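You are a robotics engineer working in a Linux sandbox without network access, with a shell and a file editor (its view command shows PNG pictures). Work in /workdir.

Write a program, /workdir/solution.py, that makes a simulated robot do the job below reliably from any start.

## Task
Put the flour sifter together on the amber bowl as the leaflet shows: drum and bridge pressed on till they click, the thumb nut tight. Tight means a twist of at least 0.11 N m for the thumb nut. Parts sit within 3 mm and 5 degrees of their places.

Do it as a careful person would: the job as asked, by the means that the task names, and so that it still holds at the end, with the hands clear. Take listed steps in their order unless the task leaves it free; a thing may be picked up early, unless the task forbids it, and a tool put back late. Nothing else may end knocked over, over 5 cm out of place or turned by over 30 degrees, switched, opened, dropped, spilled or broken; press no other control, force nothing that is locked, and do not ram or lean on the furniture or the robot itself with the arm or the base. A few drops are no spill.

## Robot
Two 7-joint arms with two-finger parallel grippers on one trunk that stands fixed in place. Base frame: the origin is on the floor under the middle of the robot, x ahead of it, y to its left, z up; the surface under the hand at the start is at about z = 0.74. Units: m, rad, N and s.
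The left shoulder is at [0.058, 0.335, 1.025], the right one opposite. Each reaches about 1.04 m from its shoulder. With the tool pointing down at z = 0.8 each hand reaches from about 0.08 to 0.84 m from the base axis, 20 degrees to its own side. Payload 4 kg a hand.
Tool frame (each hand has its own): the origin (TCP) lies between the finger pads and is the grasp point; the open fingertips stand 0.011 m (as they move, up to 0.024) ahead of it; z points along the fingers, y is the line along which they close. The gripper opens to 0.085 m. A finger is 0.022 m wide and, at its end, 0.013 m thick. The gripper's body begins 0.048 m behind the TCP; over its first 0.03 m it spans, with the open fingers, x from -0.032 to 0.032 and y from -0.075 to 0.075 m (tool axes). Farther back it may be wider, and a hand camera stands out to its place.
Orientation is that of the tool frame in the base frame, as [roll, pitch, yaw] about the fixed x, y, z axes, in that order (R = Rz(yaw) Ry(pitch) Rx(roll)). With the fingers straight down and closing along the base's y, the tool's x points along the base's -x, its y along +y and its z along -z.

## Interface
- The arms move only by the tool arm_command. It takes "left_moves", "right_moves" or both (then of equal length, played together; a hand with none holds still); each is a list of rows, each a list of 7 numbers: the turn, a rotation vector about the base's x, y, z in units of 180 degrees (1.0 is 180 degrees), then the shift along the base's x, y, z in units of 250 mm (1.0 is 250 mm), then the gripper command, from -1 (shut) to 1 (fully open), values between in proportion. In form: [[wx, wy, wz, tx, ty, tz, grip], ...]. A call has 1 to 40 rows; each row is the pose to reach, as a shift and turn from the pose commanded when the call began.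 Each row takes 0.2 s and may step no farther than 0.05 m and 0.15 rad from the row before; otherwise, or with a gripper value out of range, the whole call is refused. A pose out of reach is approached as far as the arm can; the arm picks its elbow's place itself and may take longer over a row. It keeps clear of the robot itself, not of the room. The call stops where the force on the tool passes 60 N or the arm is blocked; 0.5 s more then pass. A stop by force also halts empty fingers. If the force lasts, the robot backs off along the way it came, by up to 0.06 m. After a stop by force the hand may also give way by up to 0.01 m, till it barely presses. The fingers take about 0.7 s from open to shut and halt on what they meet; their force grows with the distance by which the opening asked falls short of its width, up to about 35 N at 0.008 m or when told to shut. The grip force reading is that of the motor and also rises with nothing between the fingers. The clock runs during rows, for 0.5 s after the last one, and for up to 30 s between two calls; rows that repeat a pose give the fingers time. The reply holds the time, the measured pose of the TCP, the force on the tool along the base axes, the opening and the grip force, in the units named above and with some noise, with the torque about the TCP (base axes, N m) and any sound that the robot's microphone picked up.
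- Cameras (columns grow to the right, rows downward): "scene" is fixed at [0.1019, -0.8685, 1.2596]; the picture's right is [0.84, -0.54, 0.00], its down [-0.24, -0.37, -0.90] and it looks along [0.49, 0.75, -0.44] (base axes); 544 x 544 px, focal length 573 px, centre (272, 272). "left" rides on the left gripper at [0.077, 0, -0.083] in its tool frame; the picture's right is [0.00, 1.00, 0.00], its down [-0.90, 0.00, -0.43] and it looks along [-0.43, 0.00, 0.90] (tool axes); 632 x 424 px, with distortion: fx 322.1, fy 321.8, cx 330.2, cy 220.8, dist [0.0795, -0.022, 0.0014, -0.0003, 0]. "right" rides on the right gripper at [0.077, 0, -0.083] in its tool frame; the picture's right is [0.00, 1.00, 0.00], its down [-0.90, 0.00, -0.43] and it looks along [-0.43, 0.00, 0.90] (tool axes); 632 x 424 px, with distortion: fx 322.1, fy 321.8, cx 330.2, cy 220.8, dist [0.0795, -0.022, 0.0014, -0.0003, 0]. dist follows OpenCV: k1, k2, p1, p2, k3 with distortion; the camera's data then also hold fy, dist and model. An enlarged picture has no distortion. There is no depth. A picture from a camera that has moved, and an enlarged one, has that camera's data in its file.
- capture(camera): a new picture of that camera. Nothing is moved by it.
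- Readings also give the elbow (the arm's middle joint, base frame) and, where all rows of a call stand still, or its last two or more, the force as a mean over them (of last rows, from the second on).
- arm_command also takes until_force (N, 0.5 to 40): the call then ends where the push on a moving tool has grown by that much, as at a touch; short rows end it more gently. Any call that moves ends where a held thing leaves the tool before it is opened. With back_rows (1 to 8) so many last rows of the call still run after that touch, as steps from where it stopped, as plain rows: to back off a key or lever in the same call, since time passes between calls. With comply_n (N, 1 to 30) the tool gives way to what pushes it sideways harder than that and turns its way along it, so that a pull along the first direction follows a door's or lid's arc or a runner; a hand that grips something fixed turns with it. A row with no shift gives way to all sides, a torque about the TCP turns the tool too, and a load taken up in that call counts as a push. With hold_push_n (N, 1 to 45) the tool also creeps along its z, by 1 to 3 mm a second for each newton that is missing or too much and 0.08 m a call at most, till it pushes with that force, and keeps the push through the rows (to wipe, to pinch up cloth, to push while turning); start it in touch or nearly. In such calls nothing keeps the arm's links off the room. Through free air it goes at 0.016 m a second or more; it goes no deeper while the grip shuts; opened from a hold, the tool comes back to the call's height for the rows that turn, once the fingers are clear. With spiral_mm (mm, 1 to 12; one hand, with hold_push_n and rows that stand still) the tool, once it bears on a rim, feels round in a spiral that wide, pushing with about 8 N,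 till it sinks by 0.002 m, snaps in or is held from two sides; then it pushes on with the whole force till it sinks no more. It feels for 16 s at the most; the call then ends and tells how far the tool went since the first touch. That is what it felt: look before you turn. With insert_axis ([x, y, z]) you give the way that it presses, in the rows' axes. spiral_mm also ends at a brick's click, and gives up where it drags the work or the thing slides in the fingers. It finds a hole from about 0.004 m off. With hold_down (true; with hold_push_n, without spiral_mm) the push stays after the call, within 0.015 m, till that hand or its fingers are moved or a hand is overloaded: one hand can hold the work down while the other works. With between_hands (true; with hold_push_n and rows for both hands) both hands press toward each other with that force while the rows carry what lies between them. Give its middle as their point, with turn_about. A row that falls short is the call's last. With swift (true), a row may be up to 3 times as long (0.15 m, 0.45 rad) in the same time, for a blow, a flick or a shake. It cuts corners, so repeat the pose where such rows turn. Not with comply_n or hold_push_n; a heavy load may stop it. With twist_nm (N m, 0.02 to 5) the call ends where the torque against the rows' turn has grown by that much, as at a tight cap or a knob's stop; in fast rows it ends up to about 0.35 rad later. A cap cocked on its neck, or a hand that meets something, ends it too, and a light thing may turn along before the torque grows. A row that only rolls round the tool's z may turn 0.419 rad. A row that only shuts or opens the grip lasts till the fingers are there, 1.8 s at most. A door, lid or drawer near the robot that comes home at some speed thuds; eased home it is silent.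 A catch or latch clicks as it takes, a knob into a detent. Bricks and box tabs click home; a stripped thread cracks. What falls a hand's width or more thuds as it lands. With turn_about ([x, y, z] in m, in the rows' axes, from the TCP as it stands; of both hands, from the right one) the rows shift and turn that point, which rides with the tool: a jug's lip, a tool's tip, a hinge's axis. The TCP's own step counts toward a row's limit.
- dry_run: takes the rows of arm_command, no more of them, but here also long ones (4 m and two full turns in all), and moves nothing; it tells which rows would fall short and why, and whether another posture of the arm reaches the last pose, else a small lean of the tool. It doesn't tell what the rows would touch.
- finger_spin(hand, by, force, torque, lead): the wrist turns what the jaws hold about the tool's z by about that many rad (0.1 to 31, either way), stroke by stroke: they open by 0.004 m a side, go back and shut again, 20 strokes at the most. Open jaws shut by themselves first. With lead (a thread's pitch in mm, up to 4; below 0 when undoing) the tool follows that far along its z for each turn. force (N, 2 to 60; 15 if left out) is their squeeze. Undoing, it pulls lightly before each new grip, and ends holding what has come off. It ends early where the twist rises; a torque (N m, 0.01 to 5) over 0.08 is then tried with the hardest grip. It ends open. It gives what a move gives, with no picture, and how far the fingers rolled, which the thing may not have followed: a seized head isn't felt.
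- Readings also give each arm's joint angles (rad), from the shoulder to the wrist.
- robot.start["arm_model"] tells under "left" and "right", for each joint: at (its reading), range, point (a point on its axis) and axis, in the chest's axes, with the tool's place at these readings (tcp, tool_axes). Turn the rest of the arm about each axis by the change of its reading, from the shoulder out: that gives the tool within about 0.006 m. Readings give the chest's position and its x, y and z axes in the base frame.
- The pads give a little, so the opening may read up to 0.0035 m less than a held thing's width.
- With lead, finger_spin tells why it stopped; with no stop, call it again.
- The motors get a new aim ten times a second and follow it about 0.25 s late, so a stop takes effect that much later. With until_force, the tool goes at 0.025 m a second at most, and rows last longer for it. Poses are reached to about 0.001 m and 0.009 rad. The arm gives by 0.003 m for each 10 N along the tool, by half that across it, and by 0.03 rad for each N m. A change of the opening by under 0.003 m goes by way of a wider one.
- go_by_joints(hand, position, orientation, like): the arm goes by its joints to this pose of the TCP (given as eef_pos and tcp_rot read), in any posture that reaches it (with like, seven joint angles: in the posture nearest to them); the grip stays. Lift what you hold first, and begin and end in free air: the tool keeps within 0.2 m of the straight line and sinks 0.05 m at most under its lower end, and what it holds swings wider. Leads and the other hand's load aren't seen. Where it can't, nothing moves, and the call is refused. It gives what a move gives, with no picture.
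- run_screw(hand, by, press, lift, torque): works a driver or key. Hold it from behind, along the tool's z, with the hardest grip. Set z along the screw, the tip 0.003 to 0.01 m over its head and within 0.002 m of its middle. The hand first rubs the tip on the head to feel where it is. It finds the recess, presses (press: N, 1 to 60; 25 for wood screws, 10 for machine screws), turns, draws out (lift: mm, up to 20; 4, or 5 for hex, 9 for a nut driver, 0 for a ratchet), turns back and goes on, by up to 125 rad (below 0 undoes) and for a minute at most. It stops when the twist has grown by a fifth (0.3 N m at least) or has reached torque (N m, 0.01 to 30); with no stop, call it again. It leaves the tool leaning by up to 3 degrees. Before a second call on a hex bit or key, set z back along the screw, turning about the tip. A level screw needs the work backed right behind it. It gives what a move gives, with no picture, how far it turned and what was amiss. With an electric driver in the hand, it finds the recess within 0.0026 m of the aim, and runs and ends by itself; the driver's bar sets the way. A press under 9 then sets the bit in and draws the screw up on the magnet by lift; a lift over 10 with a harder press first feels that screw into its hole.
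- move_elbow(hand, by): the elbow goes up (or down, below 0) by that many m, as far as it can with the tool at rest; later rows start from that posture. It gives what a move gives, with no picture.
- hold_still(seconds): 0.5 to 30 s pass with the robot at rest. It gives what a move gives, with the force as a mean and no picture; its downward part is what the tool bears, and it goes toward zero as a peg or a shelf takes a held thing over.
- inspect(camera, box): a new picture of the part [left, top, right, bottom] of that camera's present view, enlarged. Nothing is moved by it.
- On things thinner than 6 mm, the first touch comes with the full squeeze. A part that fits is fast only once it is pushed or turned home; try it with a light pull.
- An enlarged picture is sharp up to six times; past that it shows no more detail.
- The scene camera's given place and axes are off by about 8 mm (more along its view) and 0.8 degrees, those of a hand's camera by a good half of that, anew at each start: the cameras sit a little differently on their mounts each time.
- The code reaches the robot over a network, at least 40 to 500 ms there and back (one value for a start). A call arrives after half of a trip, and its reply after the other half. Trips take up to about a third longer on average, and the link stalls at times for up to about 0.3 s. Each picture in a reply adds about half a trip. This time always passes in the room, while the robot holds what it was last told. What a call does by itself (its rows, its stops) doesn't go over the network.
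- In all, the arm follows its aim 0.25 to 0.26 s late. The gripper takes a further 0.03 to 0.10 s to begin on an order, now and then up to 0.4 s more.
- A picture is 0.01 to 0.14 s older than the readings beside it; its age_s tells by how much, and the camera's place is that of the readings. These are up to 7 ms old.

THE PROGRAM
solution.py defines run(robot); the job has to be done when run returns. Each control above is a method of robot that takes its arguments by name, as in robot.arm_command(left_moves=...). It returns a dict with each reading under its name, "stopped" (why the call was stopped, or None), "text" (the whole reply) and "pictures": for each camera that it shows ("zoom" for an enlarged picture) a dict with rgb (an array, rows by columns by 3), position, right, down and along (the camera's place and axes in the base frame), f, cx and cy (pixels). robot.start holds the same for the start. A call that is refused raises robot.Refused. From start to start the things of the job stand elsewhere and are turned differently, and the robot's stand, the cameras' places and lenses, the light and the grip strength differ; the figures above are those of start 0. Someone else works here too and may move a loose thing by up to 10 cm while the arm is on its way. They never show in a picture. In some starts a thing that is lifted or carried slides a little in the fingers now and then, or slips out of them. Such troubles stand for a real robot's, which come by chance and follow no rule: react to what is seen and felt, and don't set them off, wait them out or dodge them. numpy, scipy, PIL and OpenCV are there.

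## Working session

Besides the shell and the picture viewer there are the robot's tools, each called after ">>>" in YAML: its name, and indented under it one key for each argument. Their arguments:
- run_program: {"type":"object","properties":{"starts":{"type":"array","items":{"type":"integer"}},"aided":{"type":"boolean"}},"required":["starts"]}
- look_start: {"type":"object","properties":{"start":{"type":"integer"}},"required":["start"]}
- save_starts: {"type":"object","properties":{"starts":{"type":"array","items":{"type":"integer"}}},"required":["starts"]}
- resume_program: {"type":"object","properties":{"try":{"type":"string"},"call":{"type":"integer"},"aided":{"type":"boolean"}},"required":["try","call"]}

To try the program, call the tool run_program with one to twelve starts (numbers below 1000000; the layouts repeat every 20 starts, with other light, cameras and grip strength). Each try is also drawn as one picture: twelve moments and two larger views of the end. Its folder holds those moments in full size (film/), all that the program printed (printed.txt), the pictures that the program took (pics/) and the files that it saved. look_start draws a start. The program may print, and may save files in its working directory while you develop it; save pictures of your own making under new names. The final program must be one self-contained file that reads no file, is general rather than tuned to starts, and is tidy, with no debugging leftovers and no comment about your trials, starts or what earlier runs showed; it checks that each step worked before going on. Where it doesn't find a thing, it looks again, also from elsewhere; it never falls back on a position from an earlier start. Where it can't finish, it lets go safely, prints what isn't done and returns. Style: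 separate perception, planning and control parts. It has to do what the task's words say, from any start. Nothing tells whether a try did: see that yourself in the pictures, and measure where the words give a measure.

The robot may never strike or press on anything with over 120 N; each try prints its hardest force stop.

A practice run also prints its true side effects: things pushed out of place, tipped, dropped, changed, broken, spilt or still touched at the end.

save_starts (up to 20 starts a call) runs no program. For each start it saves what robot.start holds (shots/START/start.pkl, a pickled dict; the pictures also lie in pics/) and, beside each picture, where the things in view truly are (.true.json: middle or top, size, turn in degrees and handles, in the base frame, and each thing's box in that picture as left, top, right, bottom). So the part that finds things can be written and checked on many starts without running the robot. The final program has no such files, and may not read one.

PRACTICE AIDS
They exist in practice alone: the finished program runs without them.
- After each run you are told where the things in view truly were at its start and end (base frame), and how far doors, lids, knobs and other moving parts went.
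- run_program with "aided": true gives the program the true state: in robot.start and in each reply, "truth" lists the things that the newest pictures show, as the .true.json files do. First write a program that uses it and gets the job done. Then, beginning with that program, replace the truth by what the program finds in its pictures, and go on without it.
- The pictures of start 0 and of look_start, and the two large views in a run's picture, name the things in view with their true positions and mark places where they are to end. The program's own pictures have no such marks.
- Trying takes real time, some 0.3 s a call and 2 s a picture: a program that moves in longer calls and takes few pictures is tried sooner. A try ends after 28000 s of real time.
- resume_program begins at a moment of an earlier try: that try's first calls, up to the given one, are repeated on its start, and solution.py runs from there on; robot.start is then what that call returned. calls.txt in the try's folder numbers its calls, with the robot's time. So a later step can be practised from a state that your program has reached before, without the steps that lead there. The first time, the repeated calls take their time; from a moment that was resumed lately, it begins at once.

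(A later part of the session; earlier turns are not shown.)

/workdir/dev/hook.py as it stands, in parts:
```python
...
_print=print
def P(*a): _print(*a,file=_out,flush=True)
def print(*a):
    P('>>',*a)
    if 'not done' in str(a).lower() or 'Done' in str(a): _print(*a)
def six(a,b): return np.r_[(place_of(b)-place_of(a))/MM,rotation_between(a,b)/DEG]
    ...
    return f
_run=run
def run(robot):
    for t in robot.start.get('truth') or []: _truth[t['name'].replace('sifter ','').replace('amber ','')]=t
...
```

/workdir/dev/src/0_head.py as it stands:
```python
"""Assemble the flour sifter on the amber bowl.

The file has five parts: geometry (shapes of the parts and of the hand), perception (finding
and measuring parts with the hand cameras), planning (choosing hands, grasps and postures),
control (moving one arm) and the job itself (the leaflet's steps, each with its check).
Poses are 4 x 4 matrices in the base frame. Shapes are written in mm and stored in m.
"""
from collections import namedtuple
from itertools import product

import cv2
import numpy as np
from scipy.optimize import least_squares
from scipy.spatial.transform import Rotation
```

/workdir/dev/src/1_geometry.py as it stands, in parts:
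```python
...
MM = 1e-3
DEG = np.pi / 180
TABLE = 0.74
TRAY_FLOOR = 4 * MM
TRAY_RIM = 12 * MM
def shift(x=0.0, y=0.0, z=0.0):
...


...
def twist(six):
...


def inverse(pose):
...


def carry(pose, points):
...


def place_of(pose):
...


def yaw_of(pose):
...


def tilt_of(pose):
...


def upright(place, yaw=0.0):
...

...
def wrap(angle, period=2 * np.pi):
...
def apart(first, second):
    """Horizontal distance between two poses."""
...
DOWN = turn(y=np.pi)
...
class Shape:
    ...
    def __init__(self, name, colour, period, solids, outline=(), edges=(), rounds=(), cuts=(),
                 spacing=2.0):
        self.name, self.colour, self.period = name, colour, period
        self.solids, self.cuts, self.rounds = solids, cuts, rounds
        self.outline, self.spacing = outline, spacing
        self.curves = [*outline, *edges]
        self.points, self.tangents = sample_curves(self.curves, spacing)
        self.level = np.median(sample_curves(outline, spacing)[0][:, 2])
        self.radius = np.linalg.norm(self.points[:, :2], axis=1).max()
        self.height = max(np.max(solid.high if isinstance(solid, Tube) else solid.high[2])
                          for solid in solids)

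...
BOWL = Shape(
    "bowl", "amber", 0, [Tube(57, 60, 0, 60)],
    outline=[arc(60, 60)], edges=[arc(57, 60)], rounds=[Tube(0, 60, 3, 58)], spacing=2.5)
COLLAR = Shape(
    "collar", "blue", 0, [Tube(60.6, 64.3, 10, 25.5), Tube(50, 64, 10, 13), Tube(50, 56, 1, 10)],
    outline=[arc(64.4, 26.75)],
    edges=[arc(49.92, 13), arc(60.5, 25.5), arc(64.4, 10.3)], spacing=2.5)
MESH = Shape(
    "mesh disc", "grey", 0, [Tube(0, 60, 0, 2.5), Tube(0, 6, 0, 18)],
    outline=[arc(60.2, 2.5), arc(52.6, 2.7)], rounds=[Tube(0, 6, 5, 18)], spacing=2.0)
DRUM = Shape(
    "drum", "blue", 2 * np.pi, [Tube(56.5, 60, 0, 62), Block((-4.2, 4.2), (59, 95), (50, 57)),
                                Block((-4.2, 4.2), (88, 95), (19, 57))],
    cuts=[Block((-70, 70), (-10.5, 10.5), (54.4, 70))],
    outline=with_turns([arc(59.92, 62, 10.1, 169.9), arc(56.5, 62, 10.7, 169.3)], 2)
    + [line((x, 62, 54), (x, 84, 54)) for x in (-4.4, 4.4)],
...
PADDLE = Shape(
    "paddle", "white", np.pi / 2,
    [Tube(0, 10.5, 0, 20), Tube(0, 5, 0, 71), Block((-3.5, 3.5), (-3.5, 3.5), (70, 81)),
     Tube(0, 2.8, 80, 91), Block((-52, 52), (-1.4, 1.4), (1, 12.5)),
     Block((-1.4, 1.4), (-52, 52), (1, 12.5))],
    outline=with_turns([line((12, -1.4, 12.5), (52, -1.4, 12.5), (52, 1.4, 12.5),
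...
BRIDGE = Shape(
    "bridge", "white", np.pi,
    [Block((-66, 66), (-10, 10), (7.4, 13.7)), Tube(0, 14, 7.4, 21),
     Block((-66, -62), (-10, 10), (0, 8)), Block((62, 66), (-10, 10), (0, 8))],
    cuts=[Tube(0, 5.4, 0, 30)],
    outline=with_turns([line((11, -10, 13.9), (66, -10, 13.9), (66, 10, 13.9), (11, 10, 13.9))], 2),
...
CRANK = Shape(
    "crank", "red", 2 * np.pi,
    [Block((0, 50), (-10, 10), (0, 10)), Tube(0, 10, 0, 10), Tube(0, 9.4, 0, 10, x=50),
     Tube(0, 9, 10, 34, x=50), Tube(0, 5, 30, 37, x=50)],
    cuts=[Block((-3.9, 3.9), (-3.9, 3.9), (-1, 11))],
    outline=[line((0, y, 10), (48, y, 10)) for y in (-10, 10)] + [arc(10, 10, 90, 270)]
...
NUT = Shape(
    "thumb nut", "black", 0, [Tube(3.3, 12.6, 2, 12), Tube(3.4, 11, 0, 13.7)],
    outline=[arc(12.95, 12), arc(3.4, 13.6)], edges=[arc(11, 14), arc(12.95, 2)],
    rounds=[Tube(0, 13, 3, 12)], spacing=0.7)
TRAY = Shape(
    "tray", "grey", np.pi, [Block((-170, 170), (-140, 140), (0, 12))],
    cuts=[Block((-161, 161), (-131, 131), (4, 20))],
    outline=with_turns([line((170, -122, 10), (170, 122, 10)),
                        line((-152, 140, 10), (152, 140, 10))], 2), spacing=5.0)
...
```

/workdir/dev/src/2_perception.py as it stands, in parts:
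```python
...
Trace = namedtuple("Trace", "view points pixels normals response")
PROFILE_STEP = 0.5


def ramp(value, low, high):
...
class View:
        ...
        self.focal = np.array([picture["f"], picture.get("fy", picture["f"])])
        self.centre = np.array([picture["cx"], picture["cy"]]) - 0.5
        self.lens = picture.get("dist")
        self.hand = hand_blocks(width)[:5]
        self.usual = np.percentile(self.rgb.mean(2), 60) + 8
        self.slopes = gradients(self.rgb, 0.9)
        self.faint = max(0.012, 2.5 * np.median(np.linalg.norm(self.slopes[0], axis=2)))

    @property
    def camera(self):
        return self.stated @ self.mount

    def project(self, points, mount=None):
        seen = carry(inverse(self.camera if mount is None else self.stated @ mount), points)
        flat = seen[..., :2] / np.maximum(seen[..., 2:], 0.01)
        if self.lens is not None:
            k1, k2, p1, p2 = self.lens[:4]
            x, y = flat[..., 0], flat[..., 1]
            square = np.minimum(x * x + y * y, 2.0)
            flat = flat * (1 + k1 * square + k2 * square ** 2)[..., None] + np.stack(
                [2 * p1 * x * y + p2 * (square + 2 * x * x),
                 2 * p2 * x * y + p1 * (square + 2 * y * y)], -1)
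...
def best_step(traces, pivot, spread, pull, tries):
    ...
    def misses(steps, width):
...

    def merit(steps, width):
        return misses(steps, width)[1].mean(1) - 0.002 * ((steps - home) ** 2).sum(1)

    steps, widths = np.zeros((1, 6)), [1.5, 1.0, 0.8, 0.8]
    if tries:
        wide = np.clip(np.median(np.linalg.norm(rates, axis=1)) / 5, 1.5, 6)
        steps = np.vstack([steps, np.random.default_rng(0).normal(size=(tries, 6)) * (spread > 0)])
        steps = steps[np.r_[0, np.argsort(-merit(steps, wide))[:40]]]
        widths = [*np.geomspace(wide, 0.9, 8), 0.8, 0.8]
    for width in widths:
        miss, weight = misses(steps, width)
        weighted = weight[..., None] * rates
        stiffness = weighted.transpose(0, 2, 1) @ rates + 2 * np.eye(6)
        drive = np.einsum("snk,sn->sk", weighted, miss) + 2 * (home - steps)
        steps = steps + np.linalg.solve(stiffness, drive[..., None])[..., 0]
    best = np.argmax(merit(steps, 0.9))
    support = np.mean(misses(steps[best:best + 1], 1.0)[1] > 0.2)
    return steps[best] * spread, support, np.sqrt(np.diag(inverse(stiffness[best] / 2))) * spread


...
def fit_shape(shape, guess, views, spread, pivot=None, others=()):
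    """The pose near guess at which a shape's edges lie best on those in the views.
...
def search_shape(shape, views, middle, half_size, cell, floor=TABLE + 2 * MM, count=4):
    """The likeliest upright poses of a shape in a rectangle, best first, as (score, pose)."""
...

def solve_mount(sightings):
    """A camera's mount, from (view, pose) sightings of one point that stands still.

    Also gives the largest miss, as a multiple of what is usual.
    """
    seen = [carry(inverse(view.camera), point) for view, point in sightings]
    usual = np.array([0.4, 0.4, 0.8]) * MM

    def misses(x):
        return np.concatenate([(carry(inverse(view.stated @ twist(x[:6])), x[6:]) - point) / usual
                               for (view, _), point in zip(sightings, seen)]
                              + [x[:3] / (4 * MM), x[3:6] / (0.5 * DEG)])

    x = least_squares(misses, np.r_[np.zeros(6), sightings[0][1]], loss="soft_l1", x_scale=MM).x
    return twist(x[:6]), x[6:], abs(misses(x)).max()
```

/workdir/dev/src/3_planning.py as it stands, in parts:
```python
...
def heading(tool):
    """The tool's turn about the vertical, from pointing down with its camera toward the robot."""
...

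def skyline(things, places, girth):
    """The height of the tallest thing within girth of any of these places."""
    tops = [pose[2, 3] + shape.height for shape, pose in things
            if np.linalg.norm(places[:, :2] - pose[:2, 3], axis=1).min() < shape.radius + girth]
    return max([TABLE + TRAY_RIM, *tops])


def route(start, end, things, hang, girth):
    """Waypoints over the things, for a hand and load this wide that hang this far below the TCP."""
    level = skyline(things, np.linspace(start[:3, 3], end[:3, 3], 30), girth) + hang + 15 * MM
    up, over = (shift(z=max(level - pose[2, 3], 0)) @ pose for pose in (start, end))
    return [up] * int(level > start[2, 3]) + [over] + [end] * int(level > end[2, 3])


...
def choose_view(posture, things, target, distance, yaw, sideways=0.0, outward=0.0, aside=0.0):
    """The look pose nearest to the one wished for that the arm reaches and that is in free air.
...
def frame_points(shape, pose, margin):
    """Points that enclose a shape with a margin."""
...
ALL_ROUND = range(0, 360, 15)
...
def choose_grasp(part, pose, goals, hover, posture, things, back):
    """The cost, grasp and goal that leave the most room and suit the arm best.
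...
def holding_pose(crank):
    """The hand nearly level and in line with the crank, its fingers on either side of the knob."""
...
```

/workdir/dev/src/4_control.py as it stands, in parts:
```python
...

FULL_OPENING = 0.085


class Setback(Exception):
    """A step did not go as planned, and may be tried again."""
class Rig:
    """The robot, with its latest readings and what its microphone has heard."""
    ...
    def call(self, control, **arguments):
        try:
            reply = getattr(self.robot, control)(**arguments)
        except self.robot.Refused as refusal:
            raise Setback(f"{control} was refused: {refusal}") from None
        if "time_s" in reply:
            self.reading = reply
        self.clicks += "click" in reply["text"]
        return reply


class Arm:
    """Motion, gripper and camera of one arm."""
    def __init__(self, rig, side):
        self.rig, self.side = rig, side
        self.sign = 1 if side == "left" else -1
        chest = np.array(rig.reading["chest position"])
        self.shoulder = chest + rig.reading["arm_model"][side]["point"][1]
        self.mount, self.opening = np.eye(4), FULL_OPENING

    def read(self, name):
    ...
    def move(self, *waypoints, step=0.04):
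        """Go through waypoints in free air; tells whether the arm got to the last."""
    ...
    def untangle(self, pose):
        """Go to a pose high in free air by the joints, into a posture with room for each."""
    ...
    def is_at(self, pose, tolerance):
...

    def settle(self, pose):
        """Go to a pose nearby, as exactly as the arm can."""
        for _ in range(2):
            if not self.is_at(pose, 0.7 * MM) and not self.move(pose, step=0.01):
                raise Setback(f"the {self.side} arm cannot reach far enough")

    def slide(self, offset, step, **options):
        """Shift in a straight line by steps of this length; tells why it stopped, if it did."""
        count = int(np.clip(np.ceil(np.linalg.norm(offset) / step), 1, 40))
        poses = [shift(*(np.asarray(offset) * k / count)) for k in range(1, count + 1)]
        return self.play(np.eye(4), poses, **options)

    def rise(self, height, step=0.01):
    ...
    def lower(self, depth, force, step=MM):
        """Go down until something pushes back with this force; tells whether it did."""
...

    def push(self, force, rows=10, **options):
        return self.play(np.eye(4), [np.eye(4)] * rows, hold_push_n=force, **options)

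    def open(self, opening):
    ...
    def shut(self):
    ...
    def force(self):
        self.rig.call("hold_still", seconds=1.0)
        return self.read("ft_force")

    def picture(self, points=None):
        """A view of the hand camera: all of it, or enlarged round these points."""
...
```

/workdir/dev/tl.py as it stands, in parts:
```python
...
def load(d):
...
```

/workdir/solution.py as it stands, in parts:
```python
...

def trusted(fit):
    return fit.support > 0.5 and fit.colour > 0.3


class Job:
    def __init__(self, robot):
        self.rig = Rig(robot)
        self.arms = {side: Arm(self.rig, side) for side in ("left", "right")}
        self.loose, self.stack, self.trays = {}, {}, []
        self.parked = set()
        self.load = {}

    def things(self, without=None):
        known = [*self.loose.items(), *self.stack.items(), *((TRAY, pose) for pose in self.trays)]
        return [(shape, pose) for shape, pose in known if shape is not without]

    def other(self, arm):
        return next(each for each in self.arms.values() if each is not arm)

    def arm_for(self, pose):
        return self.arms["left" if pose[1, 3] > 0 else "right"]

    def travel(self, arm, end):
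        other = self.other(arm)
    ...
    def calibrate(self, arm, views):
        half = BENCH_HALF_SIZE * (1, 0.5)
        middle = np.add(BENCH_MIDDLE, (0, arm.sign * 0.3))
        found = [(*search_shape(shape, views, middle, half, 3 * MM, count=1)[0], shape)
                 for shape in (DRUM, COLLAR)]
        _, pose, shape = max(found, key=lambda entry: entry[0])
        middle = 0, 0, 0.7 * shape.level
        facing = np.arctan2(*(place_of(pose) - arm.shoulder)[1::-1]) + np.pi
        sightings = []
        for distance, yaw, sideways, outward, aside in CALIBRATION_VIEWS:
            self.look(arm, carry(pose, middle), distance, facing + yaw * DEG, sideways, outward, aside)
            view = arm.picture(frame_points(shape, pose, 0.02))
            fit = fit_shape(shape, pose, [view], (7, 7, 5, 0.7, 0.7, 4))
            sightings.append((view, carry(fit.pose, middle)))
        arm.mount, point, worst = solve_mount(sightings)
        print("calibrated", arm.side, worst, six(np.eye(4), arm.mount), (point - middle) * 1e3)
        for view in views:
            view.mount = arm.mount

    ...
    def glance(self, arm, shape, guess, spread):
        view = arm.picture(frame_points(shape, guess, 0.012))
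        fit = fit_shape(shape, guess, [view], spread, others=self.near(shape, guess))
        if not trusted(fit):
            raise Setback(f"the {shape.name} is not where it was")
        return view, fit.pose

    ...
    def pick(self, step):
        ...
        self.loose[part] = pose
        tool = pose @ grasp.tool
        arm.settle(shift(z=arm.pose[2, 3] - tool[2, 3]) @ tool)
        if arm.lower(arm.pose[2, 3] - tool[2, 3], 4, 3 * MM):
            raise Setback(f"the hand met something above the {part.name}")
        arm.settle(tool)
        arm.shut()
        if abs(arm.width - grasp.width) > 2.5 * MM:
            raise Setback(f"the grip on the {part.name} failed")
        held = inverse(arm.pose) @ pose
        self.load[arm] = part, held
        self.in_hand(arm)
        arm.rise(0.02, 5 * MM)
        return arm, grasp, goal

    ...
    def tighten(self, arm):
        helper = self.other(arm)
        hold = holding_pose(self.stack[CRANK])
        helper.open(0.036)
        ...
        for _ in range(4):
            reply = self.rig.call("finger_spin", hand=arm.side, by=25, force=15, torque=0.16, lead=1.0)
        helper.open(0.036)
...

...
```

```bash
cd /workdir/dev; python3 - <<'E'
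s=open('src/1_geometry.py').read()
s=s.replace('''        self.radius = np.linalg''','''        self.middle = (self.points.min(0) + self.points.max(0)) / 2
        self.radius = np.linalg''')
open('src/1_geometry.py','w').write(s)

s=open('src/2_perception.py').read()
s=s.replace('''        miss, weight = misses(steps, width)
        weighted = weight[..., None] * rates
''','''        miss, weight = misses(steps, width)
        weighted = weight[..., None] * rates * min(INDEPENDENT_POINTS / len(rates), 1)
''')
s=s.replace("PROFILE_STEP = 0.5\n","PROFILE_STEP = 0.5\nINDEPENDENT_POINTS = 60\n")
s=s.replace('''def solve_mount(''','''def trusted(fit):
    return fit.support > 0.5 and fit.colour > 0.15


def merit(fit):
    return fit.support * min(fit.colour / 0.35, 1)


def find_shape(shape, views, middle, half_size, floor=TABLE + 2 * MM, others=()):
    """The best fit of a shape that stands about upright somewhere in a rectangle."""
    cell = (3 if shape.radius > 0.055 else 2) * MM
    return max((fit_shape(shape, pose, views, (2.5, 2.5, 2, 2, 2, 4), others=others)
                for _, pose in search_shape(shape, views, middle, half_size, cell, floor)), key=merit)


def fit_held(part, guess, view):
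    """A part in the fingers: still about where it was gripped, or where it has slid to."""
    still, slid = (fit_shape(part, guess, [view], spread, pivot=view.tool)
                   for spread in ((0.8, 0.8, 0.3, 0.4, 0.4, 1), (3, 1, 4, 2, 6, 3)))
    return still if still.support > slid.support - 0.05 else slid


def solve_mount(''')
s=s.replace("    def merit(steps, width):","    def worth(steps, width):").replace("-merit(steps, wide)","-worth(steps, wide)").replace("merit(steps, 0.9)","worth(steps, 0.9)")
s=s.replace("return twist(x[:6]), x[6:], abs(misses(x)).max()","return twist(x[:6]), abs(misses(x)).max()")
open('src/2_perception.py','w').write(s)

s=open('src/3_planning.py').read()
a=s.index('def skyline('); b=s.index('def route(')
s=s[:a]+'''def skyline(things, places, girth):
    """The top of the tallest thing that may be within girth of any of these places.

    A thing may have been moved since it was seen; one without a pose may be anywhere.
    """
    return max([TABLE + TRAY_RIM] + [
        TABLE + TRAY_FLOOR + shape.height if pose is None else pose[2, 3] + shape.height
        for shape, pose in things if pose is None
        or np.linalg.norm(places[:, :2] - pose[:2, 3], axis=1).min() < shape.radius + girth + 0.1])


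'''+s[b:]
open('src/3_planning.py','w').write(s)

s=open('src/4_control.py').read()
a=s.index('    def settle('); b=s.index('    def slide(')
s=s[:a]+'''    def settle(self, pose, tolerance=0.8 * MM):
        """Go to a pose nearby, and take up what is left of the miss in level steps."""
        if not self.is_at(pose, tolerance) and not self.move(pose, step=0.01):
            raise Setback(f"the {self.side} arm cannot reach far enough")
        for _ in range(5):
            if apart(pose, self.pose) < tolerance:
                break
            self.slide(0.6 * (place_of(pose) - place_of(self.pose)), 0.01)

'''+s[b:]
s=s.replace('''        self.clicks += "click" in reply["text"]
''','''        self.clicks += bool(re.search("heard:.*(click|snap)", reply["text"]))
''')
open('src/4_control.py','w').write(s)
s=open('src/0_head.py').read()
s=s.replace("from collections import","import re\nfrom collections import")
open('src/0_head.py','w').write(s)
E
cat > src/5_job.py <<'E'
# ======================================================================================
# The job
# ======================================================================================

# seat: height of the part's foot over that of its base. slack: how far above that it may stop
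# when it has gone in.
Step = namedtuple("Step", "part base seat slack clicks")
STEPS = [Step(COLLAR, BOWL, 50 * MM, 2.5 * MM, False),
         Step(MESH, COLLAR, 13 * MM, 2.5 * MM, False),
         Step(DRUM, COLLAR, 16 * MM, 6 * MM, True),
         Step(PADDLE, DRUM, 0.2 * MM, 3 * MM, False),
         Step(BRIDGE, DRUM, 47.5 * MM, 4.5 * MM, True),
         Step(CRANK, BRIDGE, 23.3 * MM, 3 * MM, False),
         Step(NUT, BRIDGE, 40.5 * MM, 1.8 * MM, False)]
BENCH_MIDDLE, BENCH_HALF_SIZE = np.array([0.52, 0.0]), np.array([0.33, 0.72])
HOVER = 18 * MM
NUT_TRAVEL = 7 * MM
TIGHT = 0.17

# Each: y of the spot looked at, and the camera's swing sideways and outward.
SWEEP = [(0.36, 0.35, -0.2), (0.36, 0, 0.25), (0.3, -0.6, 0), (0.03, 0.3, 0.1)]
# Each: distance, yaw, swing sideways and outward, and the offset from the picture's middle.
CALIBRATION_VIEWS = [(0.42, 0, 0, 0.1, 0), (0.24, 1.7, 0.45, 0, 0), (0.34, 1.7, 0, 0, 0.14),
                     (0.26, 0, 0.45, 0, 0.11), (0.26, 0, -0.45, 0, -0.11),
                     (0.34, -1.7, 0, 0, -0.14), (0.24, -1.7, -0.45, 0, 0)]


class Bench:
    """What is known of the things on the table, and the arms' ways about it and of looking at it."""

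    def __init__(self, robot):
        self.rig = Rig(robot)
        self.arms = [Arm(self.rig, side) for side in ("left", "right")]
        self.loose = {step.part: None for step in STEPS}
        self.stack, self.trays = {BOWL: None}, []
        self.parked, self.calibrated, self.surveys = set(), set(), 0

    def things(self, without=None):
        known = [*self.loose.items(), *self.stack.items(), *((TRAY, pose) for pose in self.trays)]
        return [(shape, pose) for shape, pose in known if shape is not without]

    def hiding(self, shape, pose):
        """The things that may hide parts of a shape at this pose."""
        return [(other, at) for other, at in self.things(shape)
                if other not in (TRAY, BOWL) and at is not None and apart(at, pose) < 0.14]

    def other(self, arm):
        return self.arms[arm is self.arms[0]]

    def shift_stack(self, member, pose):
        """Take it that the whole stack has gone with this member of it."""
        old = self.stack[member]
        spin = wrap(yaw_of(pose) - yaw_of(old), member.period) if member.period else 0.0
        change = upright(place_of(pose), spin) @ shift(*-place_of(old))
        self.stack = {shape: change @ at for shape, at in self.stack.items()}

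    def fly(self, arm, end):
        part, hang, girth, step = None, 0.04, 0.1, 0.04
        if arm.load:
            part, hang, step = arm.load.part, arm.load.pose[2, 3], 0.025
            girth = np.linalg.norm(arm.load.pose[:2, 3]) + part.radius
        if not arm.move(*route(arm.pose, end, self.things(part), hang, girth), step=step):
            level = skyline(self.things(part), end[None, :3, 3], 2.0) + hang + 0.07
            arm.rise(max(level - arm.pose[2, 3], 0), step)
            arm.untangle(shift(z=max(level - end[2, 3], 0)) @ end)
            arm.move(end, step=step)

    def park(self, arm):
        if arm not in self.parked:
            rest = upright((0.42, 0.48 * arm.sign, 1.0), np.pi) @ DOWN
            self.fly(arm, rest)
            if arm.tangled:
                arm.untangle(rest)
            self.parked.add(arm)

    def travel(self, arm, end):
        self.park(self.other(arm))
        self.parked.discard(arm)
        self.fly(arm, end)

    def look(self, arm, target, *wish):
        self.travel(arm, choose_view(arm.posture, self.things(), np.asarray(target), *wish))

    def glance(self, arm, shape, guess, spread, margin=0.012):
        """One enlarged view of a thing from where the hand is, and the thing's pose in it."""
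        view = arm.picture(frame_points(shape, guess, margin))
        fit = fit_shape(shape, guess, [view], spread, others=self.hiding(shape, guess))
        if not trusted(fit):
            raise Setback(f"the {shape.name} is not where it was")
        return view, fit.pose

    def sweep(self, arm):
        """Whole pictures of an arm's half of the table, from other places each time."""
        x, distance = [(0.48, 0.44), (0.44, 0.47), (0.54, 0.41)][self.surveys % 3]
        views = []
        for y, sideways, outward in SWEEP:
            self.look(arm, (x, y * arm.sign, TABLE), distance, np.pi, sideways * arm.sign, outward)
            views.append(arm.picture())
        return views

    def calibrate(self, arm, views):
        """Find how a hand's camera sits, by looking at one blue ring from many sides."""
        middle, half_size = BENCH_MIDDLE + (0, 0.25 * arm.sign), BENCH_HALF_SIZE * (1, 0.6)
        (_, pose), ring = max(((search_shape(ring, views, middle, half_size, 3 * MM)[0], ring)
                               for ring in (DRUM, COLLAR)), key=lambda entry: entry[0][0])
        facing = np.arctan2(*(place_of(pose) - arm.shoulder)[1::-1]) + np.pi
        centre, sightings = (0, 0, 0.7 * ring.level), []
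        for distance, yaw, *wish in CALIBRATION_VIEWS:
            self.look(arm, carry(pose, centre), distance, facing + yaw, *wish)
            view, seen = self.glance(arm, ring, pose, (8, 8, 6, 0.7, 0.7, 4), 0.025)
            sightings.append((view, carry(seen, centre)))
        mount, miss = solve_mount(sightings)
        print("calibrated", arm.side, miss, six(np.eye(4), mount))
        if miss > 5:
            raise Setback(f"the {ring.name} did not stay still for the {arm.side} camera")
        arm.mount = mount
        for view in views:
            view.mount = mount
        self.calibrated.add(arm)

    def find(self, shape, last, views, floor):
        """A thing's pose in the views: near where it was last, else anywhere; None if not seen."""
        others = []
        if last is not None:
            others = self.hiding(shape, last)
            fit = fit_shape(shape, last, views, (3, 3, 2, 3, 3, 4), others=others)
            if merit(fit) > 0.7:
                return fit.pose
        fit = find_shape(shape, views, BENCH_MIDDLE, BENCH_HALF_SIZE, floor)
        return fit.pose if trusted(fit) else None

    def survey(self):
        """Look over the whole table with both hands and note where everything is."""
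        views = []
        for arm in self.arms:
            own = self.sweep(arm)
            if arm not in self.calibrated:
                self.calibrate(arm, own)
            views += own
        self.surveys += 1
        self.trays = [search_shape(TRAY, views, BENCH_MIDDLE + (0, y), 0.22, 3 * MM, TABLE)[0][1]
                      for y in (-0.33, 0.33)]
        widest = next(shape for shape in (DRUM, COLLAR, BOWL) if shape in self.stack)
        last = self.stack[widest]
        pose = self.find(widest, last, views, TABLE if last is None else last[2, 3])
        if pose is None:
            raise Setback(f"the {widest.name} is not to be seen")
        if last is None:
            self.stack[BOWL] = upright(place_of(pose))
        else:
            self.shift_stack(widest, pose)
        for part, last in self.loose.items():
            self.loose[part] = self.find(part, last, views, TABLE + 2 * MM)


class Job:
    """The leaflet's steps."""

    def __init__(self, robot):
        self.bench = Bench(robot)
        self.rig = self.bench.rig

    def goals(self, step):
        """The poses that a part may have on the stack.

        The handle faces the nut's side, so that the crank, opposite it, faces the free hand.
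        """
        stack, part = self.bench.stack, step.part
        if part is DRUM:
            nut = self.bench.loose[NUT]
            yaws = [np.pi if nut is None or nut[1, 3] < 0.15 else 0.0]
        elif part is CRANK:
            away = yaw_of(stack[DRUM]) - np.pi / 2
            yaws = [away + wrap(yaw_of(stack[PADDLE]) - away, np.pi / 2)]
        elif part.period:
            yaws = yaw_of(stack[DRUM]) + np.arange(0, 6.2, part.period)
        else:
            yaws = np.array(ALL_ROUND) * DEG
        return [upright(place_of(stack[step.base]) + (0, 0, step.seat), yaw) for yaw in yaws]

    def top(self):
        return max(pose[2, 3] + shape.height for shape, pose in self.bench.stack.items())

    def plan(self, step):
        """The arm, grasp and goal for a step."""
        bench, part, goals = self.bench, step.part, self.goals(step)
        pose = bench.loose[part]
        if pose is None:
            raise Setback(f"the {part.name} is not to be seen")
        things = [(shape, at) for shape, at in bench.things(part) if at is not None]
        back = max(tray[0, 3] for tray in bench.trays) + 0.17
        options = []
        for arm in bench.arms:
            cost, grasp, goal = choose_grasp(part, pose, goals, self.top() + HOVER - goals[0][2, 3],
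                                             arm.posture, things, back)
            cost += 5 * np.linalg.norm(arm.shoulder - place_of(pose))
            if part is NUT:
                cost += 30 * (bench.stack[CRANK][1, 0] * arm.sign > 0)
            options.append((cost, arm, grasp, goal))
        print("grasp", part.name, [(o[1].side, round(o[0], 1), six(DOWN, o[2].tool).round()) for o in options])
        return min(options, key=lambda option: option[0])[1:]

    def pick(self, arm, part, grasp):
        """Measure a part from two sides, grip it, and see that it is in the fingers."""
        bench, pose = self.bench, self.bench.loose[part]
        camera_side = np.cross(place_of(pose) - arm.shoulder, (pose @ grasp.tool)[:3, 0])[2]
        bench.look(arm, carry(pose, part.middle), 0.22, heading(pose @ grasp.tool),
                   -np.copysign(0.45, camera_side))
        arm.open(grasp.opening)
        first, pose = bench.glance(arm, part, pose, (3, 3, 1.5, 2, 2, 4))
        tool = pose @ grasp.tool
        bench.travel(arm, shift(z=max(arm.pose[2, 3] - tool[2, 3], 0.1)) @ tool)
        arm.descend(pose[2, 3] + part.height + 0.045)
        second, pose = bench.glance(arm, part, pose, (2.5, 2.5, 0.7, 1, 1, 2))
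        pose = fit_shape(part, pose, [first, second], (1.5, 1.5, 2, 2, 2, 1),
                         others=bench.hiding(part, pose)).pose
        if tilt_of(pose) < 2 * DEG:
            pose = upright(place_of(pose), yaw_of(pose))
        bench.loose[part], tool = pose, pose @ grasp.tool
        arm.settle(shift(z=arm.pose[2, 3] - tool[2, 3]) @ tool)
        arm.descend(tool[2, 3])
        arm.shut()
        if abs(arm.width - grasp.width) > 2.5 * MM:
            raise Setback(f"the grip on the {part.name} failed")
        arm.load = Load(part, inverse(arm.pose) @ pose, grasp)
        arm.rise(0.015, 4 * MM)
        self.measure_load(arm, arm.picture(frame_points(part, arm.pose @ arm.load.pose, 0.012)))

    def measure_load(self, arm, view):
        part = arm.load.part
        fit = fit_held(part, arm.pose @ arm.load.pose, view)
        if not arm.holding or not trusted(fit):
            raise Setback(f"the {part.name} is not in the fingers as it was")
        print("in hand", six(arm.load.pose, inverse(arm.pose) @ fit.pose))
        arm.load = arm.load._replace(pose=inverse(arm.pose) @ fit.pose)

    def sight(self, arm, step, goal):
        """Over the stack, measure the held part and its base in one picture; gives the new goal."""
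        bench, part = self.bench, step.part
        bench.travel(arm, shift(z=self.top() + HOVER - goal[2, 3]) @ goal @ inverse(arm.load.pose))
        base = bench.stack[step.base]
        view = arm.picture(np.vstack([frame_points(part, arm.pose @ arm.load.pose, 0.01),
                                      frame_points(step.base, base, 0.006)]))
        self.measure_load(arm, view)
        hiding = [(shape, pose) for shape, pose in bench.stack.items()
                  if shape not in (step.base, BOWL)] + [(part, arm.pose @ arm.load.pose)]
        fit = fit_shape(step.base, base, [view], (3, 3, 0.6, 0, 0, 3), others=hiding)
        if fit.support < 0.5:
            raise Setback(f"the {step.base.name} is not where it was")
        bench.shift_stack(step.base, fit.pose)
        return min(self.goals(step), key=lambda new: abs(wrap(yaw_of(new) - yaw_of(goal))))

    def insert(self, arm, step, goal):
        """Lower the held part into its place; gives that place."""
        for attempt in range(4):
            goal = self.sight(arm, step, goal)
            tool = goal @ inverse(arm.load.pose)
            arm.settle(shift(z=self.top() + 4 * MM - goal[2, 3]) @ tool, 0.5 * MM)
            arm.lower(arm.pose[2, 3] - tool[2, 3] + 4 * MM, 3)
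            print("seated", step.part.name, six(goal, arm.pose @ arm.load.pose))
            if attempt and arm.pose[2, 3] - tool[2, 3] > step.slack:
                arm.push(6, 3, spiral_mm=3, insert_axis=[0, 0, -1])
                arm.ease()
                arm.lower(max(arm.pose[2, 3] - tool[2, 3], 0) + 3 * MM, 3)
            if not arm.holding:
                raise Setback(f"the {step.part.name} has left the fingers")
            if arm.pose[2, 3] - tool[2, 3] < step.slack:
                return goal
            arm.rise(self.top() + 8 * MM - (arm.pose @ arm.load.pose)[2, 3], 3 * MM)
        raise Setback(f"the {step.part.name} does not go in")

    def press(self, arm, goal, clicks):
        """Press the held part on until it clicks, or until the fingers begin to slide."""
        floor = (goal @ inverse(arm.load.pose))[2, 3] - 2.5 * MM
        for _ in range(10):
            if self.rig.clicks > clicks or arm.pose[2, 3] < floor or arm.read("ft_force")[2] > 28:
                break
            arm.slide((0, 0, -1.5 * MM), 0.5 * MM)
        arm.ease()
        if self.rig.clicks == clicks:
            raise Setback("no click")

    def tighten(self, arm):
        """Screw the nut down while the other hand keeps the crank from turning."""
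        bench, helper = self.bench, self.bench.other(arm)
        hold = holding_pose(bench.stack[CRANK])
        helper.open(0.04)
        bench.parked.discard(helper)
        helper.move(shift(z=0.08) @ hold @ shift(z=-0.1), hold @ shift(z=-0.04))
        helper.slide(place_of(hold) - place_of(helper.pose), 3 * MM, until_force=4)
        helper.open(0.024)
        for _ in range(6):
            reply = self.rig.call("finger_spin", hand=arm.side, by=25, force=15, torque=TIGHT, lead=1.0)
            if reply["stopped"] or "twist" in reply["text"]:
                break
        print("spin", {k: v for k, v in reply.items() if not re.match("left|right|chest|text|pict|truth", k)})
        helper.open(0.04)
        helper.move(hold @ shift(z=-0.08))

    def release(self, arm):
        arm.open(arm.load.grasp.opening)
        arm.load = None
        arm.rise(0.05)

    def check(self, arm, step, goal):
        """See from two sides that a part sits in its place."""
        bench, part = self.bench, step.part
        bench.loose[part], yaw, views = goal, heading(arm.pose), []
        for sideways in (0.4, -0.4):
            bench.look(arm, carry(goal, part.middle), 0.22 + part.height / 2, yaw, sideways)
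            views.append(arm.picture(np.vstack([frame_points(part, goal, 0.012), frame_points(
                step.base, bench.stack[step.base], 0.005)])))
        fit = fit_shape(part, goal, views, (2.5, 2.5, 2, 2, 2, 3), others=bench.hiding(part, goal))
        bench.loose[part] = fit.pose
        base = bench.stack[step.base]
        seen = fit_shape(step.base, base, views, (2.5, 2.5, 0.6, 0, 0, 3), others=bench.hiding(step.base, base))
        print("checked", part.name, six(goal, fit.pose), (place_of(fit.pose) - place_of(seen.pose)) * 1e3)
        if not trusted(fit) or abs(fit.pose[2, 3] - goal[2, 3]) > 2.5 * MM:
            raise Setback(f"the {part.name} does not sit in its place")
        del bench.loose[part]
        bench.stack[part] = upright(place_of(goal), yaw_of(fit.pose))
        bench.shift_stack(part, upright((*fit.pose[:2, 3], goal[2, 3]), yaw_of(fit.pose)))

    def assemble(self, step):
        arm, grasp, goal = self.plan(step)
        self.pick(arm, step.part, grasp)
        clicks = self.rig.clicks
        goal = self.insert(arm, step, goal)
        if step.clicks:
            self.press(arm, goal, clicks)
        if step.part is NUT:
            self.tighten(arm)
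            goal = shift(z=-NUT_TRAVEL) @ goal
        self.release(arm)
        self.check(arm, step, goal)

    def let_go(self):
        """Put back what a hand still holds, and lift the hands off."""
        for arm in self.bench.arms:
            if arm.holding:
                tool = self.bench.loose[arm.load.part] @ inverse(arm.load.pose)
                self.bench.travel(arm, shift(z=0.025) @ tool)
                arm.lower(0.03, 3)
                self.release(arm)
            elif arm not in self.bench.parked:
                arm.load = None
                arm.open(max(arm.opening, arm.width + 0.014))
                arm.rise(0.04)
            arm.open(FULL_OPENING)

    def complete(self, step):
        for attempt in range(4):
            try:
                if attempt or not self.bench.surveys:
                    self.let_go()
                    self.bench.survey()
                return self.assemble(step)
            except Setback as setback:
                print(f"Setback: {setback}.")
        raise Setback(f"the {step.part.name} is not in place")


def run(robot):
    job = Job(robot)
    try:
        for step in STEPS:
            job.complete(step)
        print("Done.")
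    except Setback as setback:
        print(f"Not done: {setback}.")
        job.let_go()
    for arm in job.bench.arms:
        job.bench.park(arm)
E
python3 - <<'E'
s=open('/workdir/dev/src/4_control.py').read()
s=s.replace('''FULL_OPENING = 0.085
''','''FULL_OPENING = 0.085
GIVE = 0.3 * MM  # how far the arm yields for each newton along the tool
Load = namedtuple("Load", "part pose grasp")  # pose: that of the part in the tool's frame
''')
s=s.replace("self.mount, self.opening = np.eye(4), FULL_OPENING","self.mount, self.opening, self.load = np.eye(4), FULL_OPENING, None")
s=s.replace('''    @property
    def posture(self):''','''    @property
    def holding(self):
        return bool(self.load) and self.width > min(2 * MM, self.load.grasp.width / 2)

    @property
    def posture(self):''')
s=s.replace('''    def push(self''','''    def descend(self, height):
        """Go straight down to this height through what should be free air."""
        if self.pose[2, 3] > height and self.lower(self.pose[2, 3] - height, 4, 3 * MM):
            raise Setback(f"the {self.side} hand met something on its way down")

    def ease(self):
        """Stop pressing down."""
        if self.read("ft_force")[2] > 3:
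            self.rise((self.read("ft_force")[2] - 1) * GIVE, MM)

    def push(self''')
open('/workdir/dev/src/4_control.py','w').write(s)
s=open('/workdir/dev/hook.py').read()
s=s.replace("if 'not done' in str(a).lower() or 'Done' in str(a): _print(*a)","if 'not done' in str(a).lower() or 'Done' in str(a) or 'Setback' in str(a): _print(*a)")
s=s.replace("_run=run\n",'''_check=Job.check
def _chk(self,arm,step,goal):
    try: return _check(self,arm,step,goal)
    finally:
        n=step.part.name
        if n in _truth: P('   TRUE',n,_truth[n]['centre'],_truth[n]['yaw'],_truth[n]['tilt'],_truth[n]['foot_top_z'])
Job.check=_chk
_run=run
''')
open('/workdir/dev/hook.py','w').write(s)
E
./build.sh dev
```

```text
1386 solution.py
```

>>> run_program:
  starts: [22]
  aided: true

```text
start 22: the program ran to its end; ended at 1 s after 5 calls; force stops 0; side effects: none; picture: runs/015_start22/film.png
truly, at the start (base frame, m): amber bowl middle [0.429, -0.078, 0.77], turned 112.0 degrees; sifter collar middle [0.376, 0.181, 0.757], turned -89.0 degrees; mesh disc middle [0.54, 0.2, 0.754], turned 17.0 degrees; sifter paddle middle [0.527, -0.312, 0.79], turned 57.0 degrees; sifter crank middle [0.4, -0.345, 0.762], turned 140.0 degrees; sifter drum middle [0.337, -0.459, 0.775], turned 87.0 degrees; sifter bridge middle [0.536, 0.306, 0.755], turned -176.0 degrees; thumb nut middle [0.602, -0.507, 0.751], turned -96.0 degrees; mesh tray middle [0.454, 0.222, 0.746], turned -89.0 degrees; drum tray middle [0.46, -0.395, 0.746], turned -90.0 degrees; sifter leaflet middle [0.747, -0.04, 0.873], turned -89.0 degrees
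truly, at the end (base frame, m): amber bowl middle [0.429, -0.078, 0.77], turned 112.0 degrees; sifter collar middle [0.376, 0.181, 0.757], turned -89.0 degrees; mesh disc middle [0.54, 0.2, 0.754], turned 17.0 degrees; sifter paddle middle [0.527, -0.312, 0.79], turned 57.0 degrees; sifter crank middle [0.4, -0.345, 0.762], turned 140.0 degrees; sifter drum middle [0.337, -0.459, 0.775], turned 87.0 degrees; sifter bridge middle [0.536, 0.306, 0.755], turned -176.0 degrees; thumb nut middle [0.602, -0.507, 0.751], turned -96.0 degrees; mesh tray middle [0.454, 0.222, 0.746], turned -89.0 degrees; drum tray middle [0.46, -0.395, 0.746], turned -90.0 degrees; sifter leaflet middle [0.747, -0.04, 0.873], turned -89.0 degrees
Setback: arm_command was refused: 1.3341176470588234 is not a number from -1 to 1.
Setback: arm_command was refused: 1.3341176470588234 is not a number from -1 to 1.
Setback: arm_command was refused: 1.3341176470588234 is not a number from -1 to 1.
Setback: arm_command was refused: 1.3341176470588234 is not a number from -1 to 1.
Not done: the collar is not in place.
CRASH Setback('arm_command was refused: 1.3341176470588234 is not a number from -1 to 1')
```

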